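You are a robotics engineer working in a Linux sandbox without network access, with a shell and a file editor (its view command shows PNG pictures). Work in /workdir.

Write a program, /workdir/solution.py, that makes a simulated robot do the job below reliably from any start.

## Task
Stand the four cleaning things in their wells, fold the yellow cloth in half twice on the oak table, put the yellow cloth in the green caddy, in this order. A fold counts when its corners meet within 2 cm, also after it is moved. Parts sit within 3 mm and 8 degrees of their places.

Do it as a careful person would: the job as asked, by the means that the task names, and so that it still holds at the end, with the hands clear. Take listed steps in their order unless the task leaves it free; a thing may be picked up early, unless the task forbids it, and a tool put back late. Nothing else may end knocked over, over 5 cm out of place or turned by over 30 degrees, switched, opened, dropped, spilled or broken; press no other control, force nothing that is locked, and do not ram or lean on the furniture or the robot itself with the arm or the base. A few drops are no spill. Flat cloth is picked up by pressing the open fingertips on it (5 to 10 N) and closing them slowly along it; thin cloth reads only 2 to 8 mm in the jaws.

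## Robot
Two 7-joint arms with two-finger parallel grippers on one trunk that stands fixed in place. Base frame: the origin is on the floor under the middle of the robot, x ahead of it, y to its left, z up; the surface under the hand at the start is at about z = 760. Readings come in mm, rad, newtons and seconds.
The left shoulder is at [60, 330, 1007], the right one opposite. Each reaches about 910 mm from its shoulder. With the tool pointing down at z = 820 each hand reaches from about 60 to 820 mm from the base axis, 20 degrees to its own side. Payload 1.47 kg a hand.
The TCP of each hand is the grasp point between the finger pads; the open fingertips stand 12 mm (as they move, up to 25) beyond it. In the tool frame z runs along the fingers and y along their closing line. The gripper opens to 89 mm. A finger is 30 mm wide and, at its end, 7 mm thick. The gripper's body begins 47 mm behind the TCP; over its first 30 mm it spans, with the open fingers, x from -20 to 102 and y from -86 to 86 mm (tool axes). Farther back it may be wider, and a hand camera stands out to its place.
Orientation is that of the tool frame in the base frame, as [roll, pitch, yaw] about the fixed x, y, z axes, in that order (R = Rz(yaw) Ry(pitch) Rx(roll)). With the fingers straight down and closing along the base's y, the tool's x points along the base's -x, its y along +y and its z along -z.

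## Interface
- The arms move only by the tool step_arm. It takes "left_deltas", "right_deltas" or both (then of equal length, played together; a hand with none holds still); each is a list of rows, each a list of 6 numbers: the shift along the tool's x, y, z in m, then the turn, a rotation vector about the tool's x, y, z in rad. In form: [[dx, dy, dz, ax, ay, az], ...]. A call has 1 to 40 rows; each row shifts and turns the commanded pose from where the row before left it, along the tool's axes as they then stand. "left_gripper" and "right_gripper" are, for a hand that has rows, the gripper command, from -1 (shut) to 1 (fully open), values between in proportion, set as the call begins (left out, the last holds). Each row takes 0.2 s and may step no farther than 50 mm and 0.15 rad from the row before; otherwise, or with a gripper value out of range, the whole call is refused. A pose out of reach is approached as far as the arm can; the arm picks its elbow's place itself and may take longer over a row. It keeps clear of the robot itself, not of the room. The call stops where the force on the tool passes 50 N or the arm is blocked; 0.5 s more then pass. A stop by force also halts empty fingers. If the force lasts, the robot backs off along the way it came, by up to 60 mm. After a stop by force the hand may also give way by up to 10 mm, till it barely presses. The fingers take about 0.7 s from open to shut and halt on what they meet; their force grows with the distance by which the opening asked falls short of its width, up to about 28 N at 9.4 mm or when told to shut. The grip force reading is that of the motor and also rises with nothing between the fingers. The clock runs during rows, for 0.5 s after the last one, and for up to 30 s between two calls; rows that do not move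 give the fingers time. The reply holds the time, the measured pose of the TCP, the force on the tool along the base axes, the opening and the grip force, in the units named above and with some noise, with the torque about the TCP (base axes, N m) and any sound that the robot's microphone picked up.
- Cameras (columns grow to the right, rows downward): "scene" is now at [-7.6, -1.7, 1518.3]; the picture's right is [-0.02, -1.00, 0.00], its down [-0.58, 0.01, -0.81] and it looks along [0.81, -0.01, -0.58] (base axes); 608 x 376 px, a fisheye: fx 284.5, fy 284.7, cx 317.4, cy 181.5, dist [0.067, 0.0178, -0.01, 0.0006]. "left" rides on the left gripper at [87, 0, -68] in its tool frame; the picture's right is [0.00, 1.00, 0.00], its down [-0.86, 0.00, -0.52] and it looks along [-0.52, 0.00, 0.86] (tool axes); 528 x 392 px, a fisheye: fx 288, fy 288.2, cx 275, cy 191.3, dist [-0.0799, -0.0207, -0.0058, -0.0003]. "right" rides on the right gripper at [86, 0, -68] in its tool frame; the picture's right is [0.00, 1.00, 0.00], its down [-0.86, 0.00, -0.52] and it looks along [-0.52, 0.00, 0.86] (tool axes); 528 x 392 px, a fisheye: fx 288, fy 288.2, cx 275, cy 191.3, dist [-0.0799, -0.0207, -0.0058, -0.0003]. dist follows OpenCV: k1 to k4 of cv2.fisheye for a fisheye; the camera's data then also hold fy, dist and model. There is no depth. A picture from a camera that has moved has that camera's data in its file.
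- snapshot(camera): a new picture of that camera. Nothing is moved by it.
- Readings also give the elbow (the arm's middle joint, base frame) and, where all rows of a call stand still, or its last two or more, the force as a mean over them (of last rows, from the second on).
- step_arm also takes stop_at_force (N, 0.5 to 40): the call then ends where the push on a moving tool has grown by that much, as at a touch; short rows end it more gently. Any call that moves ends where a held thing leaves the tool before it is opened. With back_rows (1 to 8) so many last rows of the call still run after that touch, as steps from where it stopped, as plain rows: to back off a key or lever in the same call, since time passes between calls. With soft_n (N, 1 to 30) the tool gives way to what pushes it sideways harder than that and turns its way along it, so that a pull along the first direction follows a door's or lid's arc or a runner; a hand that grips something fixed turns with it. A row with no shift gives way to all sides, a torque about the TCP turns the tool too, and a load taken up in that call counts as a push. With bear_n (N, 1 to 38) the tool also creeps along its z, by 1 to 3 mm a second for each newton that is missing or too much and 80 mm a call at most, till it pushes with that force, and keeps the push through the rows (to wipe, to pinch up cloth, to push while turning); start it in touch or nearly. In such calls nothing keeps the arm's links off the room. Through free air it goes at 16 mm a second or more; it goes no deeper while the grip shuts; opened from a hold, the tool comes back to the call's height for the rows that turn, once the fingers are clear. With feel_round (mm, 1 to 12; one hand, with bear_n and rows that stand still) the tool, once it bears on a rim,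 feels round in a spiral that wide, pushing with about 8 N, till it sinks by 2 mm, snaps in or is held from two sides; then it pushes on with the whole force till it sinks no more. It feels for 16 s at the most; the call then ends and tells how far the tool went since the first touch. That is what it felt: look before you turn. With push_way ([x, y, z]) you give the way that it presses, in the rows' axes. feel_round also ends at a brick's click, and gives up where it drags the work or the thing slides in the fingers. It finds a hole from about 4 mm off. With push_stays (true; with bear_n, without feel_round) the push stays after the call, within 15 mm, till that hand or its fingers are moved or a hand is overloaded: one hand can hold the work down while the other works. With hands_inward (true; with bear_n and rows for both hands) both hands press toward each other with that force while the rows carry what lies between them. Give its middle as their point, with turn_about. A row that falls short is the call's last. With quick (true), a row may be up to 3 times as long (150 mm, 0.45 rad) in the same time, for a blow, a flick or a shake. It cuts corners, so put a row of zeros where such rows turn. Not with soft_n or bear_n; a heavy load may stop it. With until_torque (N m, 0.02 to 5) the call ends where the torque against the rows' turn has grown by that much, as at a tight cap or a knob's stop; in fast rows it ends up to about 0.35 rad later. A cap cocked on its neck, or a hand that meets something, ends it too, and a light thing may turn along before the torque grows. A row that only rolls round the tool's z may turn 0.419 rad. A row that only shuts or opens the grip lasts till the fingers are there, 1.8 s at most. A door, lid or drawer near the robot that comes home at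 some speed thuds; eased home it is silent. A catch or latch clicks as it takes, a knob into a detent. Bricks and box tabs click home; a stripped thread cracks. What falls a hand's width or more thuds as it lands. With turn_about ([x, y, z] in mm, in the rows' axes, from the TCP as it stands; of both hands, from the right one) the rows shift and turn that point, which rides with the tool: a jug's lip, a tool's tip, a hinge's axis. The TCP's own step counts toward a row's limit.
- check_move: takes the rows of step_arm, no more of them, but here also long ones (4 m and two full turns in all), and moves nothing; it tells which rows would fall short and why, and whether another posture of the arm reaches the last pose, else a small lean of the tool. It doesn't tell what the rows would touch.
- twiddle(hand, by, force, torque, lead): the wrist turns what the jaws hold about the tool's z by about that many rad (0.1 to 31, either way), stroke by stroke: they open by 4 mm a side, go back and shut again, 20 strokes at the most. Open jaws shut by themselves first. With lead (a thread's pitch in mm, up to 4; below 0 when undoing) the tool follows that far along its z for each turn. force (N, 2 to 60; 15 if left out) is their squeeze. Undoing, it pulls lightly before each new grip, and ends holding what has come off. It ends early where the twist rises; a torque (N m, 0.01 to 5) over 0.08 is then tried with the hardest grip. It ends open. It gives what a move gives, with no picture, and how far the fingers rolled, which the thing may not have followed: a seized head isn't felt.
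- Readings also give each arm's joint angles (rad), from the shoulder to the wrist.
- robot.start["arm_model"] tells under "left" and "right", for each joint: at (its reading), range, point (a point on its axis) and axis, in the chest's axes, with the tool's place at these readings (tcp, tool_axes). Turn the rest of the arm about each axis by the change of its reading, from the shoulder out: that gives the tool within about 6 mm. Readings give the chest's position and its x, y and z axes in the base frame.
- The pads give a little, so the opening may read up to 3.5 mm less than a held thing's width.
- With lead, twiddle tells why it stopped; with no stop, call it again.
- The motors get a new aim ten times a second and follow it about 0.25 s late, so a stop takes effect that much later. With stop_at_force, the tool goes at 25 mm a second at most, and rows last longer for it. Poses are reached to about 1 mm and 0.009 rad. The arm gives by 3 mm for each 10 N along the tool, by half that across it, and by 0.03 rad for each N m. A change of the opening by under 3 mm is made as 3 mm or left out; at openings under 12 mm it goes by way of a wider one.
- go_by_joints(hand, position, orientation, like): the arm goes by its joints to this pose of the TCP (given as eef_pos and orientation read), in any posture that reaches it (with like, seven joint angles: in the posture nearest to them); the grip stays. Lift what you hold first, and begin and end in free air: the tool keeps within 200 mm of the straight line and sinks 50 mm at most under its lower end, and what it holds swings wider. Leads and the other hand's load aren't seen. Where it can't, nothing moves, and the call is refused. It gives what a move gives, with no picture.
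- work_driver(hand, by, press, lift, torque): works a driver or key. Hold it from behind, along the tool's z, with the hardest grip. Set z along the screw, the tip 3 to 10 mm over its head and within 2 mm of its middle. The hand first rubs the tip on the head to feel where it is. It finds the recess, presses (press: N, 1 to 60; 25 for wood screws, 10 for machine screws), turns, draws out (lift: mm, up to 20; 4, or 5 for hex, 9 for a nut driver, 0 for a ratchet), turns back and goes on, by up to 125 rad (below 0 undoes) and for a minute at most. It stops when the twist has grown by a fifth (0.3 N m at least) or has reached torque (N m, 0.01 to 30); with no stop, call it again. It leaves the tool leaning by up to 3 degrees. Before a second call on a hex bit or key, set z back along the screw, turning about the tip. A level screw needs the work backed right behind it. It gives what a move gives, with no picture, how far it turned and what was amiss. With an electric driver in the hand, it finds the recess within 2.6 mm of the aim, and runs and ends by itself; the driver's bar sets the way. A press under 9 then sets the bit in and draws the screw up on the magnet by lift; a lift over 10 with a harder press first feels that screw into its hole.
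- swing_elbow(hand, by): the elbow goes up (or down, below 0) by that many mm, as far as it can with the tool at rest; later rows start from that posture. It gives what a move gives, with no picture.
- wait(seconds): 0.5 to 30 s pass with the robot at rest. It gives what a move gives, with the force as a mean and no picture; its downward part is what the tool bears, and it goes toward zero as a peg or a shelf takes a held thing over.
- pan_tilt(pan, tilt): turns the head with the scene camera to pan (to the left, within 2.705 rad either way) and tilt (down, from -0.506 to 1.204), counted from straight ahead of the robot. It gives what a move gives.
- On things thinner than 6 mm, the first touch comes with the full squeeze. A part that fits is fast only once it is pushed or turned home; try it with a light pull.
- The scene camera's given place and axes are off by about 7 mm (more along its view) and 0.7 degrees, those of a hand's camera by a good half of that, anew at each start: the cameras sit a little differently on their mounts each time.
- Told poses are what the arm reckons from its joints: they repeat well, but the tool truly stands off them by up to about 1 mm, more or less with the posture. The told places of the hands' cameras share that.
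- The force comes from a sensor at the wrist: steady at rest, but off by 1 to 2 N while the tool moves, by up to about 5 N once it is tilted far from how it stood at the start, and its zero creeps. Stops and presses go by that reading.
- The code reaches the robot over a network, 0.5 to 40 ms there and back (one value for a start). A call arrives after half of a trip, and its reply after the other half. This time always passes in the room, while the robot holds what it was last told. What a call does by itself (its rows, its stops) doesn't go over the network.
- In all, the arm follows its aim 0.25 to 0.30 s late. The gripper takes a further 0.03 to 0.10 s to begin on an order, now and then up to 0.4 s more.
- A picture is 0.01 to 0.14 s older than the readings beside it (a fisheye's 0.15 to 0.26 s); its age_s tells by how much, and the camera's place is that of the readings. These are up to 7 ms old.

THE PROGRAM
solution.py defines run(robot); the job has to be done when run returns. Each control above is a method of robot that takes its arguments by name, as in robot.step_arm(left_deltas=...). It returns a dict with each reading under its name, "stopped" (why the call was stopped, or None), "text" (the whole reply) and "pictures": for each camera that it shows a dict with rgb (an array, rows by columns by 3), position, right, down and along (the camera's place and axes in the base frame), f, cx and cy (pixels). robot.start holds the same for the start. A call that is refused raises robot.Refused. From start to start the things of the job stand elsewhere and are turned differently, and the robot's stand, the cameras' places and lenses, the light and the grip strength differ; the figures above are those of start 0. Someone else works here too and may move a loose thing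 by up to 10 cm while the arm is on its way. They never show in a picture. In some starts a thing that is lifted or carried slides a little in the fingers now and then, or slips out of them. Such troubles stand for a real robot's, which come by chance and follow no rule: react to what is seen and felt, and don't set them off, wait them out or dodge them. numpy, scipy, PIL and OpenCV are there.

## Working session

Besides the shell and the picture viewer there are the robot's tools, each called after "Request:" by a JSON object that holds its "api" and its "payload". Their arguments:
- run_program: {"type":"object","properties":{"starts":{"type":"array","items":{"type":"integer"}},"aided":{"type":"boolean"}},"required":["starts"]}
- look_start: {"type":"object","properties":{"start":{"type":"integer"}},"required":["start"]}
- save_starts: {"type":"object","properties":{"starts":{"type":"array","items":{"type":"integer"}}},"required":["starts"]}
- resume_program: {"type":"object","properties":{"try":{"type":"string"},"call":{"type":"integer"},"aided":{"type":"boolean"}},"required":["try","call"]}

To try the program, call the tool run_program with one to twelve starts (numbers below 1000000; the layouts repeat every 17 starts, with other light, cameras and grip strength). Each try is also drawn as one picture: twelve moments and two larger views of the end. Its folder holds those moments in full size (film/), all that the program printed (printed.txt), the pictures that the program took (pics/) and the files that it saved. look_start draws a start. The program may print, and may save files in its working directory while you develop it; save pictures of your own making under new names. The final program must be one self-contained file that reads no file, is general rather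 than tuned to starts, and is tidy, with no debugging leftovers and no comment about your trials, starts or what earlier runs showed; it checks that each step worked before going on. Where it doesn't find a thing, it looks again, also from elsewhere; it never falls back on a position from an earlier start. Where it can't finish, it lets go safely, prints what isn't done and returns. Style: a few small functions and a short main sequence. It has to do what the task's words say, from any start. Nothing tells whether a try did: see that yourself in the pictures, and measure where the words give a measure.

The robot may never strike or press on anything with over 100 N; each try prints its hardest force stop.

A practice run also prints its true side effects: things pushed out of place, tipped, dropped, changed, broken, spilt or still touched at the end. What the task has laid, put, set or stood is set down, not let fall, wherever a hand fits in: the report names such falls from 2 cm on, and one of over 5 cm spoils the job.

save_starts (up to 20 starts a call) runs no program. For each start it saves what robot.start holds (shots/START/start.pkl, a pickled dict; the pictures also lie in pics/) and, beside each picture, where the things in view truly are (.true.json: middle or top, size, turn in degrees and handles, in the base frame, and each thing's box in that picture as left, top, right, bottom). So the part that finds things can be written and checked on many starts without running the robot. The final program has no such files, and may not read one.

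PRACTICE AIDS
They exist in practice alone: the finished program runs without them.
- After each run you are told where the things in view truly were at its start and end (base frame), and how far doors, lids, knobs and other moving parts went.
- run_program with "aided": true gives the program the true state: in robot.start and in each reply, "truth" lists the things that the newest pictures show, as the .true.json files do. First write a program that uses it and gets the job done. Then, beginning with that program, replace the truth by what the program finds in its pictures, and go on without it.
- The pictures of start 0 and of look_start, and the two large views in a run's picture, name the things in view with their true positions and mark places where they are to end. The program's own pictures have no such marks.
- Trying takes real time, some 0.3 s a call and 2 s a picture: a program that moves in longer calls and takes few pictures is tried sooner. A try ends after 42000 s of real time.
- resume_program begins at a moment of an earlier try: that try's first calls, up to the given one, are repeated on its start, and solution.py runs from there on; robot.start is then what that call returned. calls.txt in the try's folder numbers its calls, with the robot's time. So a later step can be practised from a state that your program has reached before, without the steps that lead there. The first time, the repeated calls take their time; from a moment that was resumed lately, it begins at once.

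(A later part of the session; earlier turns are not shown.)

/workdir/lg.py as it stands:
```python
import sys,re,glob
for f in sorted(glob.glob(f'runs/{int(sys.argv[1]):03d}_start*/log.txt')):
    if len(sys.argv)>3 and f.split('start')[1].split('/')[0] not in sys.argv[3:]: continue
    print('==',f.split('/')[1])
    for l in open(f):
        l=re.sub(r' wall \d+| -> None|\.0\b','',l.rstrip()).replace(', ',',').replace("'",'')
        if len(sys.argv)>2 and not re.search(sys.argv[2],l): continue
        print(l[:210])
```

Request:
{"api": "run_program", "payload": {"starts": [51,52,54,57,58,60,61,62,63,64,65,66], "aided": true}}

```text
start 51: the program ran to its end; ended at 374 s after 235 calls; force stops 0; side effects: none; picture: runs/043_start51/film.png
truly, at the start (base frame, mm): green caddy middle [556.0, 246.0, 773.0], turned -87.0 degrees; screen spray middle [718.0, 230.0, 818.0], turned 180.0 degrees; alcohol bottle middle [601.0, 478.0, 805.0], turned -126.0 degrees; swab tube middle [761.0, 455.0, 804.0], turned 131.0 degrees; lens brush middle [615.0, 419.0, 805.0], turned -114.0 degrees; yellow cloth middle [586.0, -190.0, 775.0], its own corners [[614.0, -122.0, 767.0], [551.0, -170.0, 761.0], [543.0, -313.0, 761.0], [700.0, -167.0, 762.0]], 27% lying open; green caddy top [557.0, 217.0, 764.0], turned -87.0 degrees; fan tester switch middle [755.0, 58.0, 788.0], turned to -9.0 degrees (shut -9.0, open 9.0)
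truly, at the end (base frame, mm): green caddy middle [555.0, 246.0, 773.0], turned -88.0 degrees; screen spray middle [618.0, 342.0, 822.0], turned -170.0 degrees; alcohol bottle middle [563.0, 339.0, 809.0], turned -142.0 degrees; swab tube middle [515.0, 338.0, 808.0], turned 122.0 degrees; lens brush middle [473.0, 337.0, 809.0], turned -35.0 degrees; yellow cloth middle [553.0, 228.0, 777.0], its own corners [[491.0, 282.0, 770.0], [488.0, 275.0, 765.0], [487.0, 282.0, 765.0], [486.0, 277.0, 770.0]], 18% lying open; green caddy top [556.0, 217.0, 764.0], turned -88.0 degrees; cover screw middle [615.0, -638.0, 799.0], turned -94.0 degrees; cover screw middle [655.0, -641.0, 799.0], turned -94.0 degrees; brick cover middle [630.0, -715.0, 797.0], turned -94.0 degrees; cross screwdriver middle [505.0, -730.0, 775.0], turned -88.0 degrees; grey power brick middle [630.0, -715.0, 777.0], turned -94.0 degrees; cover screw middle [605.0, -790.0, 799.0], turned -94.0 degrees; cover screw middle [644.0, -792.0, 799.0], turned -94.0 degrees; parts dish middle [765.0, -490.0, 770.0], turned -90.0 degrees; mains connector middle [765.0, 173.0, 767.0], turned 0.0 degrees
truly, parts that move: fan tester switch turns from -9 (shut) to 9 (open) degrees: -9 at the start, -9 to -9 on the way, -9 at the end; current dial turns from 0 (shut) to 240 (open) degrees: -0 at the start, -0 to -0 on the way, -0 at the end; load switch turns from -9 (shut) to 9 (open) degrees: -9 at the start, -9 to -9 on the way, -9 at the end; blower rotor turns from 0 (shut) to 360 (open) degrees: 0 at the start, 0 to 0 on the way, 0 at the end; quiet fan rotor turns from 0 (shut) to 360 (open) degrees: 0 at the start, 0 to 0 on the way, 0 at the end
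Done.

start 52: the program ran to its end; ended at 363 s after 229 calls; force stops 0; side effects: none; picture: runs/043_start52/film.png
truly, at the start (base frame, mm): green caddy middle [561.0, 137.0, 773.0], turned 74.0 degrees; screen spray middle [745.0, 388.0, 818.0], turned -130.0 degrees; alcohol bottle middle [471.0, 366.0, 805.0], turned 39.0 degrees; swab tube middle [521.0, 478.0, 804.0], turned 45.0 degrees; lens brush middle [592.0, 329.0, 805.0], turned -108.0 degrees; yellow cloth middle [640.0, -189.0, 777.0], its own corners [[630.0, -119.0, 775.0], [603.0, -195.0, 761.0], [634.0, -328.0, 761.0], [720.0, -107.0, 761.0]], 31% lying open; green caddy top [569.0, 165.0, 764.0], turned 74.0 degrees
truly, at the end (base frame, mm): green caddy middle [563.0, 136.0, 773.0], turned 73.0 degrees; screen spray middle [473.0, 64.0, 822.0], turned -173.0 degrees; alcohol bottle middle [526.0, 49.0, 809.0], turned 9.0 degrees; swab tube middle [572.0, 35.0, 808.0], turned 5.0 degrees; lens brush middle [612.0, 23.0, 809.0], turned -122.0 degrees; yellow cloth middle [586.0, 143.0, 774.0], its own corners [[617.0, 66.0, 770.0], [616.0, 74.0, 765.0], [613.0, 64.0, 765.0], [617.0, 65.0, 768.0]], 20% lying open; oak table top [970.0, -320.0, 760.0], turned -90.0 degrees; green caddy top [572.0, 163.0, 764.0], turned 73.0 degrees; cover screw middle [615.0, -638.0, 799.0], turned -94.0 degrees; cover screw middle [655.0, -641.0, 799.0], turned -94.0 degrees; brick cover middle [630.0, -715.0, 797.0], turned -94.0 degrees; cross screwdriver middle [505.0, -730.0, 775.0], turned -88.0 degrees; grey power brick middle [630.0, -715.0, 777.0], turned -94.0 degrees; cover screw middle [605.0, -789.0, 799.0], turned -94.0 degrees; mains connector middle [765.0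, 174.0, 767.0], turned 0.0 degrees; fan tester switch middle [755.0, 58.0, 788.0], turned to -9.0 degrees (shut -9.0, open 9.0)
truly, parts that move: fan tester switch turns from -9 (shut) to 9 (open) degrees: -9 at the start, -9 to -9 on the way, -9 at the end; load switch turns from -9 (shut) to 9 (open) degrees: -9 at the start, -9 to -9 on the way, -9 at the end; current dial turns from 0 (shut) to 240 (open) degrees: -0 at the start, -0 to -0 on the way, -0 at the end; quiet fan rotor turns from 0 (shut) to 360 (open) degrees: 0 at the start, 0 to 0 on the way, 0 at the end
Done.

start 54: the program ran to its end; ended at 368 s after 220 calls; force stops 0; side effects: none; picture: runs/043_start54/film.png
truly, at the start (base frame, mm): green caddy middle [554.0, 147.0, 773.0], turned -94.0 degrees; screen spray middle [693.0, 365.0, 818.0], turned -27.0 degrees; alcohol bottle middle [568.0, 331.0, 805.0], turned 143.0 degrees; swab tube middle [456.0, 327.0, 804.0], turned -67.0 degrees; lens brush middle [595.0, 384.0, 805.0], turned -98.0 degrees; yellow cloth middle [502.0, -245.0, 777.0], its own corners [[535.0, -168.0, 771.0], [476.0, -237.0, 761.0], [454.0, -360.0, 761.0], [599.0, -231.0, 761.0]], 24% lying open; green caddy top [552.0, 118.0, 764.0], turned -94.0 degrees; mains connector middle [715.0, 123.0, 767.0], turned 0.0 degrees; fan tester switch middle [705.0, 8.0, 788.0], turned to -9.0 degrees (shut -9.0, open 9.0); load switch middle [829.0, 131.0, 818.0], turned to -9.0 degrees (shut -9.0, open 9.0)
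truly, at the end (base frame, mm): green caddy middle [548.0, 147.0, 773.0], turned -95.0 degrees; screen spray middle [623.0, 235.0, 822.0], turned -41.0 degrees; alcohol bottle middle [566.0, 239.0, 809.0], turned -159.0 degrees; swab tube middle [519.0, 243.0, 808.0], turned -39.0 degrees; lens brush middle [479.0, 246.0, 809.0], turned 75.0 degrees; yellow cloth middle [537.0, 125.0, 773.0], its own corners [[480.0, 192.0, 771.0], [478.0, 193.0, 765.0], [479.0, 196.0, 766.0], [478.0, 195.0, 768.0]], 23% lying open; oak table top [920.0, -370.0, 760.0], turned -90.0 degrees; green caddy top [546.0, 118.0, 764.0], turned -95.0 degrees; cover screw middle [565.0, -688.0, 799.0], turned -94.0 degrees; cover screw middle [605.0, -691.0, 799.0], turned -94.0 degrees; brick cover middle [580.0, -765.0, 797.0], turned -94.0 degrees; parts dish middle [715.0, -540.0, 770.0], turned -90.0 degrees; mains connector middle [715.0, 123.0, 767.0], turned 0.0 degrees; grey power brick middle [580.0, -765.0, 777.0], turned -94.0 degrees; cross screwdriver middle [455.0, -780.0, 775.0], turned -88.0 degrees; fan tester switch middle [705.0, 8.0, 788.0], turned to -9.0 degrees (shut -9.0, open 9.0)
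truly, parts that move: fan tester switch turns from -9 (shut) to 9 (open) degrees: -9 at the start, -9 to -9 on the way, -9 at the end; load switch turns from -9 (shut) to 9 (open) degrees: -9 at the start, -9 to -9 on the way, -9 at the end; current dial turns from 0 (shut) to 240 (open) degrees: -0 at the start, -0 to -0 on the way, -0 at the end; quiet fan rotor turns from 0 (shut) to 360 (open) degrees: 0 at the start, 0 to 0 on the way, 0 at the end; blower rotor turns from 0 (shut) to 360 (open) degrees: 0 at the start, 0 to 0 on the way, 0 at the end
Done.

start 57: the program ran to its end; ended at 380 s after 239 calls; force stops 0; side effects: none; picture: runs/043_start57/film.png
truly, at the start (base frame, mm): green caddy middle [534.0, 80.0, 773.0], turned -98.0 degrees; screen spray middle [402.0, 386.0, 818.0], turned -33.0 degrees; alcohol bottle middle [500.0, 369.0, 805.0], turned 42.0 degrees; swab tube middle [550.0, 303.0, 804.0], turned 35.0 degrees; lens brush middle [695.0, 321.0, 805.0], turned -124.0 degrees; yellow cloth middle [468.0, -270.0, 774.0], its own corners [[473.0, -204.0, 768.0], [436.0, -271.0, 761.0], [483.0, -402.0, 761.0], [534.0, -187.0, 761.0]], 27% lying open; green caddy top [529.0, 51.0, 764.0], turned -98.0 degrees; fan tester switch middle [705.0, -42.0, 788.0], turned to -9.0 degrees (shut -9.0, open 9.0); fan tester middle [740.0, -50.0, 776.0], turned -90.0 degrees; mains connector middle [715.0, 73.0, 767.0], turned 0.0 degrees; fan tester battery middle [782.0, -50.0, 771.0], turned -90.0 degrees
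truly, at the end (base frame, mm): green caddy middle [535.0, 79.0, 773.0], turned -99.0 degrees; screen spray middle [615.0, 161.0, 822.0], turned -50.0 degrees; alcohol bottle middle [560.0, 171.0, 809.0], turned 23.0 degrees; swab tube middle [513.0, 177.0, 808.0], turned 37.0 degrees; lens brush middle [472.0, 184.0, 809.0], turned -144.0 degrees; yellow cloth middle [539.0, 61.0, 775.0], its own corners [[488.0, 124.0, 772.0], [483.0, 117.0, 765.0], [481.0, 122.0, 766.0], [485.0, 125.0, 766.0]], 19% lying open; oak table top [920.0, -420.0, 760.0], turned -90.0 degrees; green caddy top [531.0, 51.0, 764.0], turned -99.0 degrees; cover screw middle [565.0, -738.0, 799.0], turned -94.0 degrees; cover screw middle [605.0, -741.0, 799.0], turned -94.0 degrees; parts dish middle [715.0, -590.0, 770.0], turned -90.0 degrees; mains connector middle [715.0, 73.0, 767.0], turned 0.0 degrees; brick cover middle [580.0, -815.0, 797.0], turned -94.0 degrees; fan tester switch middle [705.0, -42.0, 788.0], turned to -9.0 degrees (shut -9.0, open 9.0); grey power brick middle [580.0, -815.0, 777.0], turned -94.0 degrees; load switch middle [829.0, 81.0, 818.0], turned to -9.0 degrees (shut -9.0, open 9.0)
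truly, parts that move: fan tester switch turns from -9 (shut) to 9 (open) degrees: -9 at the start, -9 to -9 on the way, -9 at the end; current dial turns from 0 (shut) to 240 (open) degrees: -0 at the start, -0 to -0 on the way, -0 at the end; load switch turns from -9 (shut) to 9 (open) degrees: -9 at the start, -9 to -9 on the way, -9 at the end; power block switch turns from -9 (shut) to 9 (open) degrees: -9 at the start, -9 to -9 on the way, -9 at the end; blower rotor turns from 0 (shut) to 360 (open) degrees: 0 at the start, 0 to 0 on the way, 0 at the end
Done.

start 58: the program ran to its end; ended at 364 s after 227 calls; force stops 0; side effects: none; picture: runs/043_start58/film.png
truly, at the start (base frame, mm): green caddy middle [597.0, 51.0, 773.0], turned -94.0 degrees; screen spray middle [697.0, 237.0, 818.0], turned 176.0 degrees; alcohol bottle middle [568.0, 318.0, 805.0], turned 33.0 degrees; swab tube middle [778.0, 268.0, 804.0], turned -141.0 degrees; lens brush middle [610.0, 215.0, 805.0], turned -107.0 degrees; yellow cloth middle [598.0, -306.0, 774.0], its own corners [[617.0, -236.0, 761.0], [557.0, -301.0, 761.0], [596.0, -440.0, 761.0], [692.0, -270.0, 761.0]], 25% lying open; green caddy top [595.0, 22.0, 764.0], turned -94.0 degrees; fan tester switch middle [755.0, -42.0, 788.0], turned to -9.0 degrees (shut -9.0, open 9.0)
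truly, at the end (base frame, mm): green caddy middle [595.0, 51.0, 773.0], turned -94.0 degrees; screen spray middle [669.0, 140.0, 822.0], turned 175.0 degrees; alcohol bottle middle [614.0, 143.0, 809.0], turned 28.0 degrees; swab tube middle [566.0, 148.0, 808.0], turned -140.0 degrees; lens brush middle [525.0, 151.0, 809.0], turned -6.0 degrees; yellow cloth middle [578.0, 23.0, 773.0], its own corners [[527.0, 88.0, 771.0], [530.0, 92.0, 765.0], [527.0, 97.0, 766.0], [524.0, 92.0, 768.0]], 20% lying open; oak table top [970.0, -420.0, 760.0], turned -90.0 degrees; green caddy top [593.0, 22.0, 764.0], turned -94.0 degrees; cover screw middle [615.0, -738.0, 799.0], turned -94.0 degrees; cover screw middle [655.0, -741.0, 799.0], turned -94.0 degrees; mains connector middle [765.0, 73.0, 767.0], turned 0.0 degrees; fan tester switch middle [755.0, -42.0, 788.0], turned to -9.0 degrees (shut -9.0, open 9.0); parts dish middle [765.0, -590.0, 770.0], turned -90.0 degrees; brick cover middle [630.0, -815.0, 797.0], turned -94.0 degrees; fan tester middle [790.0, -50.0, 776.0], turned -90.0 degrees; load switch middle [879.0, 81.0, 818.0], turned to -9.0 degrees (shut -9.0, open 9.0)
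truly, parts that move: fan tester switch turns from -9 (shut) to 9 (open) degrees: -9 at the start, -9 to -9 on the way, -9 at the end; load switch turns from -9 (shut) to 9 (open) degrees: -9 at the start, -9 to -9 on the way, -9 at the end; current dial turns from 0 (shut) to 240 (open) degrees: -0 at the start, -0 to -0 on the way, -0 at the end; power block switch turns from -9 (shut) to 9 (open) degrees: -9 at the start, -9 to -9 on the way, -9 at the end; blower rotor turns from 0 (shut) to 360 (open) degrees: 0 at the start, 0 to 0 on the way, 0 at the end; quiet fan rotor turns from 0 (shut) to 360 (open) degrees: 0 at the start, 0 to 0 on the way, 0 at the end
Done.

start 60: the program ran to its end; ended at 429 s after 263 calls; force stops 0; side effects: none; picture: runs/043_start60/film.png
truly, at the start (base frame, mm): green caddy middle [589.0, 88.0, 773.0], turned -104.0 degrees; screen spray middle [508.0, 404.0, 818.0], turned 110.0 degrees; alcohol bottle middle [564.0, 286.0, 805.0], turned -66.0 degrees; swab tube middle [493.0, 274.0, 804.0], turned 23.0 degrees; lens brush middle [748.0, 410.0, 805.0], turned -86.0 degrees; yellow cloth middle [632.0, -227.0, 776.0], its own corners [[602.0, -156.0, 761.0], [595.0, -242.0, 761.0], [652.0, -354.0, 775.0], [689.0, -143.0, 761.0]], 26% lying open; green caddy top [582.0, 60.0, 764.0], turned -104.0 degrees; fan tester switch middle [755.0, 8.0, 788.0], turned to -9.0 degrees (shut -9.0, open 9.0); fan tester middle [790.0, 0.0, 776.0], turned -90.0 degrees
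truly, at the end (base frame, mm): green caddy middle [589.0, 89.0, 773.0], turned -104.0 degrees; screen spray middle [676.0, 163.0, 822.0], turned 86.0 degrees; swab tube middle [576.0, 189.0, 808.0], turned 39.0 degrees; lens brush middle [536.0, 198.0, 809.0], turned -157.0 degrees; yellow cloth middle [587.0, -165.0, 764.0], its own corners [[440.0, -100.0, 767.0], [729.0, -104.0, 761.0], [734.0, -103.0, 762.0], [448.0, -98.0, 764.0]], 47% lying open; green caddy top [582.0, 61.0, 764.0], turned -104.0 degrees; fan tester switch middle [755.0, 8.0, 788.0], turned to -9.0 degrees (shut -9.0, open 9.0); fan tester middle [790.0, 0.0, 776.0], turned -90.0 degrees; fan tester battery middle [832.0, 0.0, 771.0], turned -90.0 degrees; mains connector middle [765.0, 124.0, 767.0], turned 0.0 degrees; base cover middle [891.0, -318.0, 800.0], turned -94.0 degrees; cross screwdriver middle [953.0, -210.0, 773.0], turned -29.0 degrees; power brick middle [891.0, -324.0, 780.0], turned -94.0 degrees; current dial middle [877.0, 73.0, 825.0], turned to -0.0 degrees (shut 0.0, open 240.0); quiet fan middle [969.0, -124.0, 765.0], turned 93.0 degrees; quiet fan rotor middle [972.0, -125.0, 765.0], turned to 0.0 degrees (shut 0.0, open 360.0)
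truly, parts that move: fan tester switch turns from -9 (shut) to 9 (open) degrees: -9 at the start, -9 to -9 on the way, -9 at the end; current dial turns from 0 (shut) to 240 (open) degrees: -0 at the start, -0 to -0 on the way, -0 at the end; load switch turns from -9 (shut) to 9 (open) degrees: -9 at the start, -9 to -9 on the way, -9 at the end; quiet fan rotor turns from 0 (shut) to 360 (open) degrees: 0 at the start, 0 to 0 on the way, 0 at the end
Not done: the second fold, putting the cloth in the caddy (its layers cannot be gripped).

start 61: the program ran to its end; ended at 136 s after 100 calls; force stops 0; side effects: none; picture: runs/043_start61/film.png
truly, at the start (base frame, mm): green caddy middle [552.0, 147.0, 773.0], turned -91.0 degrees; screen spray middle [729.0, 434.0, 818.0], turned 142.0 degrees; alcohol bottle middle [712.0, 151.0, 805.0], turned 37.0 degrees; swab tube middle [567.0, 341.0, 804.0], turned -79.0 degrees; lens brush middle [691.0, 222.0, 805.0], turned -98.0 degrees; yellow cloth middle [577.0, -186.0, 776.0], its own corners [[580.0, -130.0, 769.0], [535.0, -189.0, 761.0], [580.0, -310.0, 761.0], [661.0, -107.0, 761.0]], 27% lying open; green caddy top [551.0, 118.0, 764.0], turned -91.0 degrees
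truly, at the end (base frame, mm): green caddy middle [552.0, 147.0, 773.0], turned -91.0 degrees; screen spray middle [729.0, 434.0, 818.0], turned 142.0 degrees; alcohol bottle middle [712.0, 151.0, 805.0], turned 37.0 degrees; swab tube middle [567.0, 341.0, 804.0], turned -79.0 degrees; lens brush middle [693.0, 221.0, 805.0], turned 178.0 degrees; yellow cloth middle [577.0, -186.0, 776.0], its own corners [[580.0, -130.0, 769.0], [535.0, -189.0, 761.0], [580.0, -310.0, 761.0], [661.0, -107.0, 761.0]], 27% lying open; green caddy top [551.0, 118.0, 764.0], turned -91.0 degrees; mains connector middle [765.0, 123.0, 767.0], turned 0.0 degrees; cover screw middle [615.0, -688.0, 799.0], turned -94.0 degrees; cover screw middle [655.0, -691.0, 799.0], turned -94.0 degrees; brick cover middle [630.0, -765.0, 797.0], turned -94.0 degrees; cross screwdriver middle [505.0, -780.0, 775.0], turned -88.0 degrees; load tester middle [914.0, 100.0, 789.0], turned -90.0 degrees; fan tester middle [790.0, 0.0, 776.0], turned -90.0 degrees; grey power brick middle [630.0, -765.0, 777.0], turned -94.0 degrees; parts dish middle [765.0, -540.0, 770.0], turned -90.0 degrees
truly, parts that move: fan tester switch turns from -9 (shut) to 9 (open) degrees: -9 at the start, -9 to -9 on the way, -9 at the end; current dial turns from 0 (shut) to 240 (open) degrees: -0 at the start, -0 to -0 on the way, -0 at the end; load switch turns from -9 (shut) to 9 (open) degrees: -9 at the start, -9 to -9 on the way, -9 at the end
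Not done: standing the cleaning things in their wells, spreading the cloth, the first fold, the second fold, putting the cloth in the caddy (the lens brush does not go into its well).

start 62: the program ran to its end; ended at 362 s after 216 calls; force stops 0; side effects: none; picture: runs/043_start62/film.png
truly, at the start (base frame, mm): green caddy middle [575.0, 162.0, 773.0], turned 114.0 degrees; screen spray middle [506.0, 408.0, 818.0], turned -118.0 degrees; alcohol bottle middle [600.0, 359.0, 805.0], turned -151.0 degrees; swab tube middle [781.0, 446.0, 804.0], turned 82.0 degrees; lens brush middle [683.0, 392.0, 805.0], turned -90.0 degrees; yellow cloth middle [594.0, -161.0, 776.0], its own corners [[600.0, -96.0, 771.0], [562.0, -157.0, 761.0], [595.0, -280.0, 761.0], [678.0, -93.0, 761.0]], 25% lying open; green caddy top [563.0, 188.0, 764.0], turned 114.0 degrees; fan tester switch middle [755.0, 8.0, 788.0], turned to -9.0 degrees (shut -9.0, open 9.0); fan tester middle [790.0, 0.0, 776.0], turned -90.0 degrees; mains connector middle [765.0, 123.0, 767.0], turned 0.0 degrees
truly, at the end (base frame, mm): green caddy middle [577.0, 163.0, 773.0], turned 114.0 degrees; screen spray middle [555.0, 49.0, 822.0], turned -157.0 degrees; alcohol bottle middle [604.0, 72.0, 809.0], turned -110.0 degrees; swab tube middle [649.0, 92.0, 808.0], turned 94.0 degrees; lens brush middle [686.0, 109.0, 809.0], turned -73.0 degrees; yellow cloth middle [575.0, 187.0, 774.0], its own corners [[656.0, 153.0, 774.0], [653.0, 153.0, 765.0], [659.0, 146.0, 766.0], [658.0, 151.0, 768.0]], 22% lying open; green caddy top [565.0, 189.0, 764.0], turned 114.0 degrees; cover screw middle [615.0, -688.0, 799.0], turned -94.0 degrees; cover screw middle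 [655.0, -691.0, 799.0], turned -94.0 degrees; brick cover middle [630.0, -765.0, 797.0], turned -94.0 degrees; cross screwdriver middle [505.0, -780.0, 775.0], turned -88.0 degrees; grey power brick middle [630.0, -765.0, 777.0], turned -94.0 degrees; parts dish middle [765.0, -540.0, 770.0], turned -90.0 degrees; mains connector middle [765.0, 123.0, 767.0], turned 0.0 degrees; cover screw middle [605.0, -840.0, 799.0], turned -94.0 degrees; fan tester switch middle [755.0, 8.0, 788.0], turned to -9.0 degrees (shut -9.0, open 9.0)
truly, parts that move: fan tester switch turns from -9 (shut) to 9 (open) degrees: -9 at the start, -9 to -9 on the way, -9 at the end; current dial turns from 0 (shut) to 240 (open) degrees: -0 at the start, -0 to -0 on the way, -0 at the end; load switch turns from -9 (shut) to 9 (open) degrees: -9 at the start, -9 to -9 on the way, -9 at the end; power block switch turns from -9 (shut) to 9 (open) degrees: -9 at the start, -9 to -9 on the way, -9 at the end; quiet fan rotor turns from 0 (shut) to 360 (open) degrees: 0 at the start, 0 to 0 on the way, 0 at the end; blower rotor turns from 0 (shut) to 360 (open) degrees: 0 at the start, 0 to 0 on the way, 0 at the end
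Done.

start 63: the program ran to its end; ended at 387 s after 250 calls; force stops 0; side effects: none; picture: runs/043_start63/film.png
truly, at the start (base frame, mm): green caddy middle [568.0, -21.0, 773.0], turned -81.0 degrees; screen spray middle [751.0, 321.0, 818.0], turned 107.0 degrees; alcohol bottle middle [546.0, 352.0, 805.0], turned 34.0 degrees; swab tube middle [536.0, 206.0, 804.0], turned 127.0 degrees; lens brush middle [669.0, 215.0, 805.0], turned -100.0 degrees; yellow cloth middle [608.0, -329.0, 776.0], its own corners [[602.0, -260.0, 770.0], [571.0, -327.0, 761.0], [608.0, -451.0, 764.0], [700.0, -263.0, 761.0]], 27% lying open; green caddy top [573.0, -50.0, 764.0], turned -81.0 degrees; fan tester switch middle [755.0, -42.0, 788.0], turned to -9.0 degrees (shut -9.0, open 9.0); fan tester middle [790.0, -50.0, 776.0], turned -90.0 degrees
truly, at the end (base frame, mm): green caddy middle [566.0, -22.0, 773.0], turned -81.0 degrees; screen spray middle [618.0, 81.0, 822.0], turned 118.0 degrees; alcohol bottle middle [563.0, 72.0, 809.0], turned 39.0 degrees; swab tube middle [515.0, 65.0, 808.0], turned 146.0 degrees; lens brush middle [475.0, 59.0, 809.0], turned -106.0 degrees; yellow cloth middle [572.0, -30.0, 776.0], its own corners [[493.0, -1.0, 772.0], [493.0, 1.0, 765.0], [484.0, 2.0, 766.0], [486.0, -2.0, 768.0]], 22% lying open; oak table top [970.0, -420.0, 760.0], turned -90.0 degrees; green caddy top [571.0, -51.0, 764.0], turned -81.0 degrees; cover screw middle [615.0, -738.0, 799.0], turned -94.0 degrees; cover screw middle [655.0, -741.0, 799.0], turned -94.0 degrees; fan tester switch middle [755.0, -42.0, 788.0], turned to -9.0 degrees (shut -9.0, open 9.0); mains connector middle [765.0, 73.0, 767.0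], turned 0.0 degrees; parts dish middle [765.0, -590.0, 770.0], turned -90.0 degrees; fan tester middle [790.0, -50.0, 776.0], turned -90.0 degrees; brick cover middle [630.0, -815.0, 797.0], turned -94.0 degrees; cross screwdriver middle [505.0, -830.0, 775.0], turned -88.0 degrees
truly, parts that move: fan tester switch turns from -9 (shut) to 9 (open) degrees: -9 at the start, -9 to -9 on the way, -9 at the end; load switch turns from -9 (shut) to 9 (open) degrees: -9 at the start, -9 to -9 on the way, -9 at the end; current dial turns from 0 (shut) to 240 (open) degrees: -0 at the start, -0 to -0 on the way, -0 at the end; power block switch turns from -9 (shut) to 9 (open) degrees: -9 at the start, -9 to -9 on the way, -9 at the end; blower rotor turns from 0 (shut) to 360 (open) degrees: 0 at the start, 0 to 0 on the way, 0 at the end
Done.

start 64: the program ran to its end; ended at 470 s after 287 calls; force stops 0; side effects: none; picture: runs/043_start64/film.png
truly, at the start (base frame, mm): green caddy middle [546.0, 8.0, 773.0], turned -89.0 degrees; screen spray middle [439.0, 278.0, 818.0], turned 171.0 degrees; alcohol bottle middle [774.0, 129.0, 805.0], turned 175.0 degrees; swab tube middle [584.0, 246.0, 804.0], turned 39.0 degrees; lens brush middle [687.0, 153.0, 805.0], turned -61.0 degrees; yellow cloth middle [590.0, -317.0, 776.0], its own corners [[612.0, -248.0, 761.0], [553.0, -302.0, 761.0], [550.0, -438.0, 761.0], [698.0, -287.0, 761.0]], 27% lying open; green caddy top [546.0, -21.0, 764.0], turned -89.0 degrees; fan tester switch middle [705.0, -92.0, 788.0], turned to -9.0 degrees (shut -9.0, open 9.0); fan tester middle [740.0, -100.0, 776.0], turned -90.0 degrees
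truly, at the end (base frame, mm): green caddy middle [547.0, 8.0, 773.0], turned -89.0 degrees; screen spray middle [613.0, 102.0, 822.0], turned 173.0 degrees; alcohol bottle middle [558.0, 102.0, 809.0], turned -168.0 degrees; swab tube middle [510.0, 101.0, 808.0], turned 55.0 degrees; lens brush middle [468.0, 101.0, 809.0], turned 63.0 degrees; yellow cloth middle [463.0, -219.0, 765.0], its own corners [[399.0, -151.0, 766.0], [409.0, -147.0, 761.0], [396.0, -144.0, 761.0], [393.0, -151.0, 762.0]], 26% lying open; oak table top [920.0, -470.0, 760.0], turned -90.0 degrees; green caddy top [548.0, -21.0, 764.0], turned -89.0 degrees; fan tester switch middle [705.0, -92.0, 788.0], turned to -9.0 degrees (shut -9.0, open 9.0); fan tester middle [740.0, -100.0, 776.0], turned -90.0 degrees; mains connector middle [715.0, 23.0, 767.0], turned 0.0 degrees; fan tester battery middle [782.0, -100.0, 771.0], turned -90.0 degrees; load switch middle [829.0, 31.0, 818.0], turned to -9.0 degrees (shut -9.0, open 9.0); current dial middle [827.0, -27.0, 825.0], turned to -0.0 degrees (shut 0.0, open 240.0)
truly, parts that move: fan tester switch turns from -9 (shut) to 9 (open) degrees: -9 at the start, -9 to -9 on the way, -9 at the end; load switch turns from -9 (shut) to 9 (open) degrees: -9 at the start, -9 to -9 on the way, -9 at the end; current dial turns from 0 (shut) to 240 (open) degrees: -0 at the start, -0 to -0 on the way, -0 at the end; quiet fan rotor turns from 0 (shut) to 360 (open) degrees: 0 at the start, 0 to 0 on the way, 0 at the end
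Not done: putting the cloth in the caddy (its layers cannot be gripped).

start 65: the program ran to its end; ended at 413 s after 252 calls; force stops 0; side effects: none; picture: runs/043_start65/film.png
truly, at the start (base frame, mm): green caddy middle [554.0, 6.0, 773.0], turned 180.0 degrees; screen spray middle [444.0, 238.0, 818.0], turned 29.0 degrees; alcohol bottle middle [561.0, 195.0, 805.0], turned -46.0 degrees; swab tube middle [701.0, 206.0, 804.0], turned 26.0 degrees; lens brush middle [645.0, 172.0, 805.0], turned -75.0 degrees; yellow cloth middle [550.0, -303.0, 774.0], its own corners [[583.0, -238.0, 767.0], [514.0, -280.0, 761.0], [488.0, -410.0, 761.0], [656.0, -278.0, 761.0]], 28% lying open; green caddy top [525.0, 6.0, 764.0], turned 180.0 degrees; fan tester switch middle [705.0, -142.0, 788.0], turned to -9.0 degrees (shut -9.0, open 9.0); fan tester middle [740.0, -150.0, 776.0], turned -90.0 degrees
truly, at the end (base frame, mm): green caddy middle [556.0, 8.0, 773.0], turned 179.0 degrees; screen spray middle [649.0, -60.0, 822.0], turned -51.0 degrees; alcohol bottle middle [650.0, -6.0, 809.0], turned -130.0 degrees; swab tube middle [651.0, 42.0, 808.0], turned -51.0 degrees; lens brush middle [651.0, 84.0, 809.0], turned -92.0 degrees; yellow cloth middle [546.0, 7.0, 773.0], its own corners [[588.0, 82.0, 774.0], [593.0, 78.0, 765.0], [591.0, 83.0, 766.0], [593.0, 83.0, 767.0]], 22% lying open; oak table top [920.0, -520.0, 760.0], turned -90.0 degrees; green caddy top [527.0, 9.0, 764.0], turned 179.0 degrees; mains connector middle [715.0, -27.0, 767.0], turned 0.0 degrees; parts dish middle [715.0, -690.0, 770.0], turned -90.0 degrees; fan tester switch middle [705.0, -142.0, 788.0], turned to -9.0 degrees (shut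 -9.0, open 9.0); load switch middle [829.0, -19.0, 818.0], turned to -9.0 degrees (shut -9.0, open 9.0); cover screw middle [565.0, -838.0, 799.0], turned -94.0 degrees; cover screw middle [605.0, -841.0, 799.0], turned -94.0 degrees; current dial middle [827.0, -77.0, 825.0], turned to -0.0 degrees (shut 0.0, open 240.0); fan tester middle [740.0, -150.0, 776.0], turned -90.0 degrees
truly, parts that move: fan tester switch turns from -9 (shut) to 9 (open) degrees: -9 at the start, -9 to -9 on the way, -9 at the end; load switch turns from -9 (shut) to 9 (open) degrees: -9 at the start, -9 to -9 on the way, -9 at the end; current dial turns from 0 (shut) to 240 (open) degrees: -0 at the start, -0 to -0 on the way, -0 at the end; power block switch turns from -9 (shut) to 9 (open) degrees: -9 at the start, -9 to -9 on the way, -9 at the end; quiet fan rotor turns from 0 (shut) to 360 (open) degrees: 0 at the start, 0 to 0 on the way, 0 at the end
Done.

start 66: the program ran to its end; ended at 330 s after 205 calls; force stops 0; side effects: none; picture: runs/043_start66/film.png
truly, at the start (base frame, mm): green caddy middle [571.0, 46.0, 773.0], turned -87.0 degrees; screen spray middle [623.0, 341.0, 818.0], turned 77.0 degrees; alcohol bottle middle [566.0, 255.0, 805.0], turned 153.0 degrees; swab tube middle [761.0, 267.0, 804.0], turned -140.0 degrees; lens brush middle [802.0, 322.0, 805.0], turned -115.0 degrees; yellow cloth middle [579.0, -235.0, 776.0], its own corners [[555.0, -160.0, 761.0], [535.0, -248.0, 761.0], [624.0, -362.0, 761.0], [650.0, -136.0, 761.0]], 29% lying open; green caddy top [573.0, 17.0, 764.0], turned -87.0 degrees; fan tester switch middle [755.0, -42.0, 788.0], turned to -9.0 degrees (shut -9.0, open 9.0); fan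 tester middle [790.0, -50.0, 776.0], turned -90.0 degrees; fan tester battery middle [832.0, -50.0, 771.0], turned -90.0 degrees
truly, at the end (base frame, mm): green caddy middle [563.0, 46.0, 773.0], turned -88.0 degrees; screen spray middle [627.0, 141.0, 822.0], turned 74.0 degrees; alcohol bottle middle [570.0, 140.0, 809.0], turned -131.0 degrees; swab tube middle [523.0, 139.0, 808.0], turned -133.0 degrees; lens brush middle [481.0, 138.0, 809.0], turned -167.0 degrees; yellow cloth middle [564.0, 20.0, 771.0], its own corners [[495.0, 73.0, 771.0], [493.0, 77.0, 765.0], [489.0, 83.0, 766.0], [488.0, 72.0, 768.0]], 24% lying open; oak table top [970.0, -420.0, 760.0], turned -90.0 degrees; green caddy top [563.0, 17.0, 764.0], turned -88.0 degrees; cover screw middle [615.0, -738.0, 799.0], turned -94.0 degrees; cover screw middle [655.0, -741.0, 799.0], turned -94.0 degrees; mains connector middle [765.0, 74.0, 767.0], turned 0.0 degrees; fan tester switch middle [755.0, -42.0, 788.0], turned to -9.0 degrees (shut -9.0, open 9.0); parts dish middle [765.0, -590.0, 770.0], turned -90.0 degrees; brick cover middle [630.0, -815.0, 797.0], turned -94.0 degrees; cross screwdriver middle [505.0, -830.0, 775.0], turned -88.0 degrees; fan tester middle [790.0, -50.0, 776.0], turned -90.0 degrees
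truly, parts that move: fan tester switch turns from -9 (shut) to 9 (open) degrees: -9 at the start, -9 to -9 on the way, -9 at the end; load switch turns from -9 (shut) to 9 (open) degrees: -9 at the start, -9 to -9 on the way, -9 at the end; current dial turns from 0 (shut) to 240 (open) degrees: -0 at the start, -0 to -0 on the way, -0 at the end; power block switch turns from -9 (shut) to 9 (open) degrees: -9 at the start, -9 to -9 on the way, -9 at the end
Done.
```

```bash
cd /workdir && cp -r src /tmp/src_043
python lg.py 43 'FINAL' | grep -o "start..\|max [0-9]* [0-9.]*" | paste - - | tr '\n' ';'; echo; python lg.py 43 '' 61 | cut -c1-200 | tail -22; python lg.py 43 'shut|square_up|fold_once|fold_again|check_fold|legs' 60 64 | cut -c1-170 | grep -v "shut [12][0-9]\|shut 3[0-9]"
```

```text
start51	max 9 0.18;start52	max 10 0.2;start54	max 6 0.23;start57	max 11 0.19;start58	max 10 0.2;start60	max 294 0.47;start61	max 219 0.27;start62	max 11 0.22;start63	max 11 0.22;start64	max 17 0.26;start65	max 11 0.22;start66	max 13 0.24;
== 043_start61
fit_mount -> [3.87,-1.66,-5.41,0.09,-0.76,-1.17] c 21 t 21.4
fit_mount -> [1.14,-1.77,0.77,-0.23,-0.65,1.99] c 21 t 21.4
   shut 18.2 27.9
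pick_item lens brush -> [0,48.7] T [693,222,936] 1 c 31 t 53
XX insert_item Failed(the lens brush does not go into its well) line [573] l[692.5,222.2,940.5] F[-0.2,0.1,-0.2] w17.5 r[540.1,-559.8,1000.1] F[-0.3,-0.1,-0.3] w0 T [692,223,929] 0 c 95
XX stand_items Failed(the lens brush does not go into its well) line [601,573] l[692.5,222.2,940.5] F[-0.2,0.1,-0.2] w17.5 r[540.1,-559.8,1000.1] F[-0.3,-0.1,-0.3] w0 c 95
   ! call 97 [stop_at_force] stopped in row 9 (left hand): touch l[693.2,221,816.1] F[0,0.2,0.6] w17.5
let_go c 100 t 135.5
FINAL T [[580,-130,769],[535,-189,761],[580,-310,761],[661,-107,761]] gaps [85,129,75,219] max 219 0.27 [T,[552,147],4.7]
END t 135.5
== 043_start60
   legs [121.2,117.2]
fold_once T [[567,-60,773],[592,-347,761],[593,-352,762],[578,-68,763]] gaps [17,5,288,284] max 293 0.46 c 179 t 275.5
check_fold -> [[524.2,-209.2],0.07,[147.4,299.4]] c 182 t 279.7
square_up -> [413.2,-103.2] T [[412,-106,770],[702,-107,761],[708,-106,762],[422,-99,765]] gaps [13,6,290,286] max 296 0.47 c 196 t 304.9
   shut 2.3 28
square_up -> [414.1,-96.4] T [[404,-103,751],[693,-106,761],[699,-105,762],[410,-99,762]] gaps [13,6,289,289] max 295 0.46 c 221 t 350.9
   shut 2.3 27.8
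square_up -> [414.8,-97.7] T [[411,-100,765],[701,-105,761],[707,-104,762],[416,-100,765]] gaps [5,6,290,291] max 296 0.46 c 246 t 397.4
   shut 2 27.9
XX fold_again Failed(its layers cannot be gripped) line [1000,993] l[470.2,130,1000] F[-0.1,-0.2,0] w49.5 r[590.1,-165.1,845.3] F[-0.2,0.5,0.2] w75.6 T [[440,-100,767],[7
== 043_start64
   legs [118.9,111.8]
fold_once T [[546,-139,761],[532,-434,761],[543,-436,761],[549,-145,764]] gaps [7,11,295,291] max 297 0.48 c 167 t 253.7
check_fold -> [[480.1,-289.7],-0.02,[145.2,301.2]] c 170 t 257.9
square_up -> [364.1,-159.1] T [[360,-161,759],[654,-172,761],[656,-162,761],[365,-158,762]] gaps [7,10,294,291] max 296 0.47 c 177 t 271.7
   shut 2.9 28.1
fold_again T [[568,-147,767],[571,-162,761],[573,-151,761],[568,-143,763]] gaps [6,11,16,10] max 19 0.25 c 191 t 300.6
check_fold -> [[503.5,-220.4],0.04,[150.7,153]] c 199 t 309.4
square_up -> [365,-155.1] T [[369,-155,766],[383,-153,761],[373,-151,757],[365,-156,761]] gaps [6,11,15,10] max 18 0.26 c 207 t 323.5
   shut 3.6 28.2
square_up -> [361.1,-153.6] T [[366,-154,765],[378,-151,761],[367,-148,756],[361,-154,759]] gaps [8,12,13,9] max 17 0.25 c 242 t 385.8
   shut 4 27.3
square_up -> [369.4,-145.3] T [[371,-150,766],[381,-147,761],[370,-144,757],[365,-150,760]] gaps [8,12,12,8] max 16 0.26 c 269 t 435.8
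   shut 3.6 28
```

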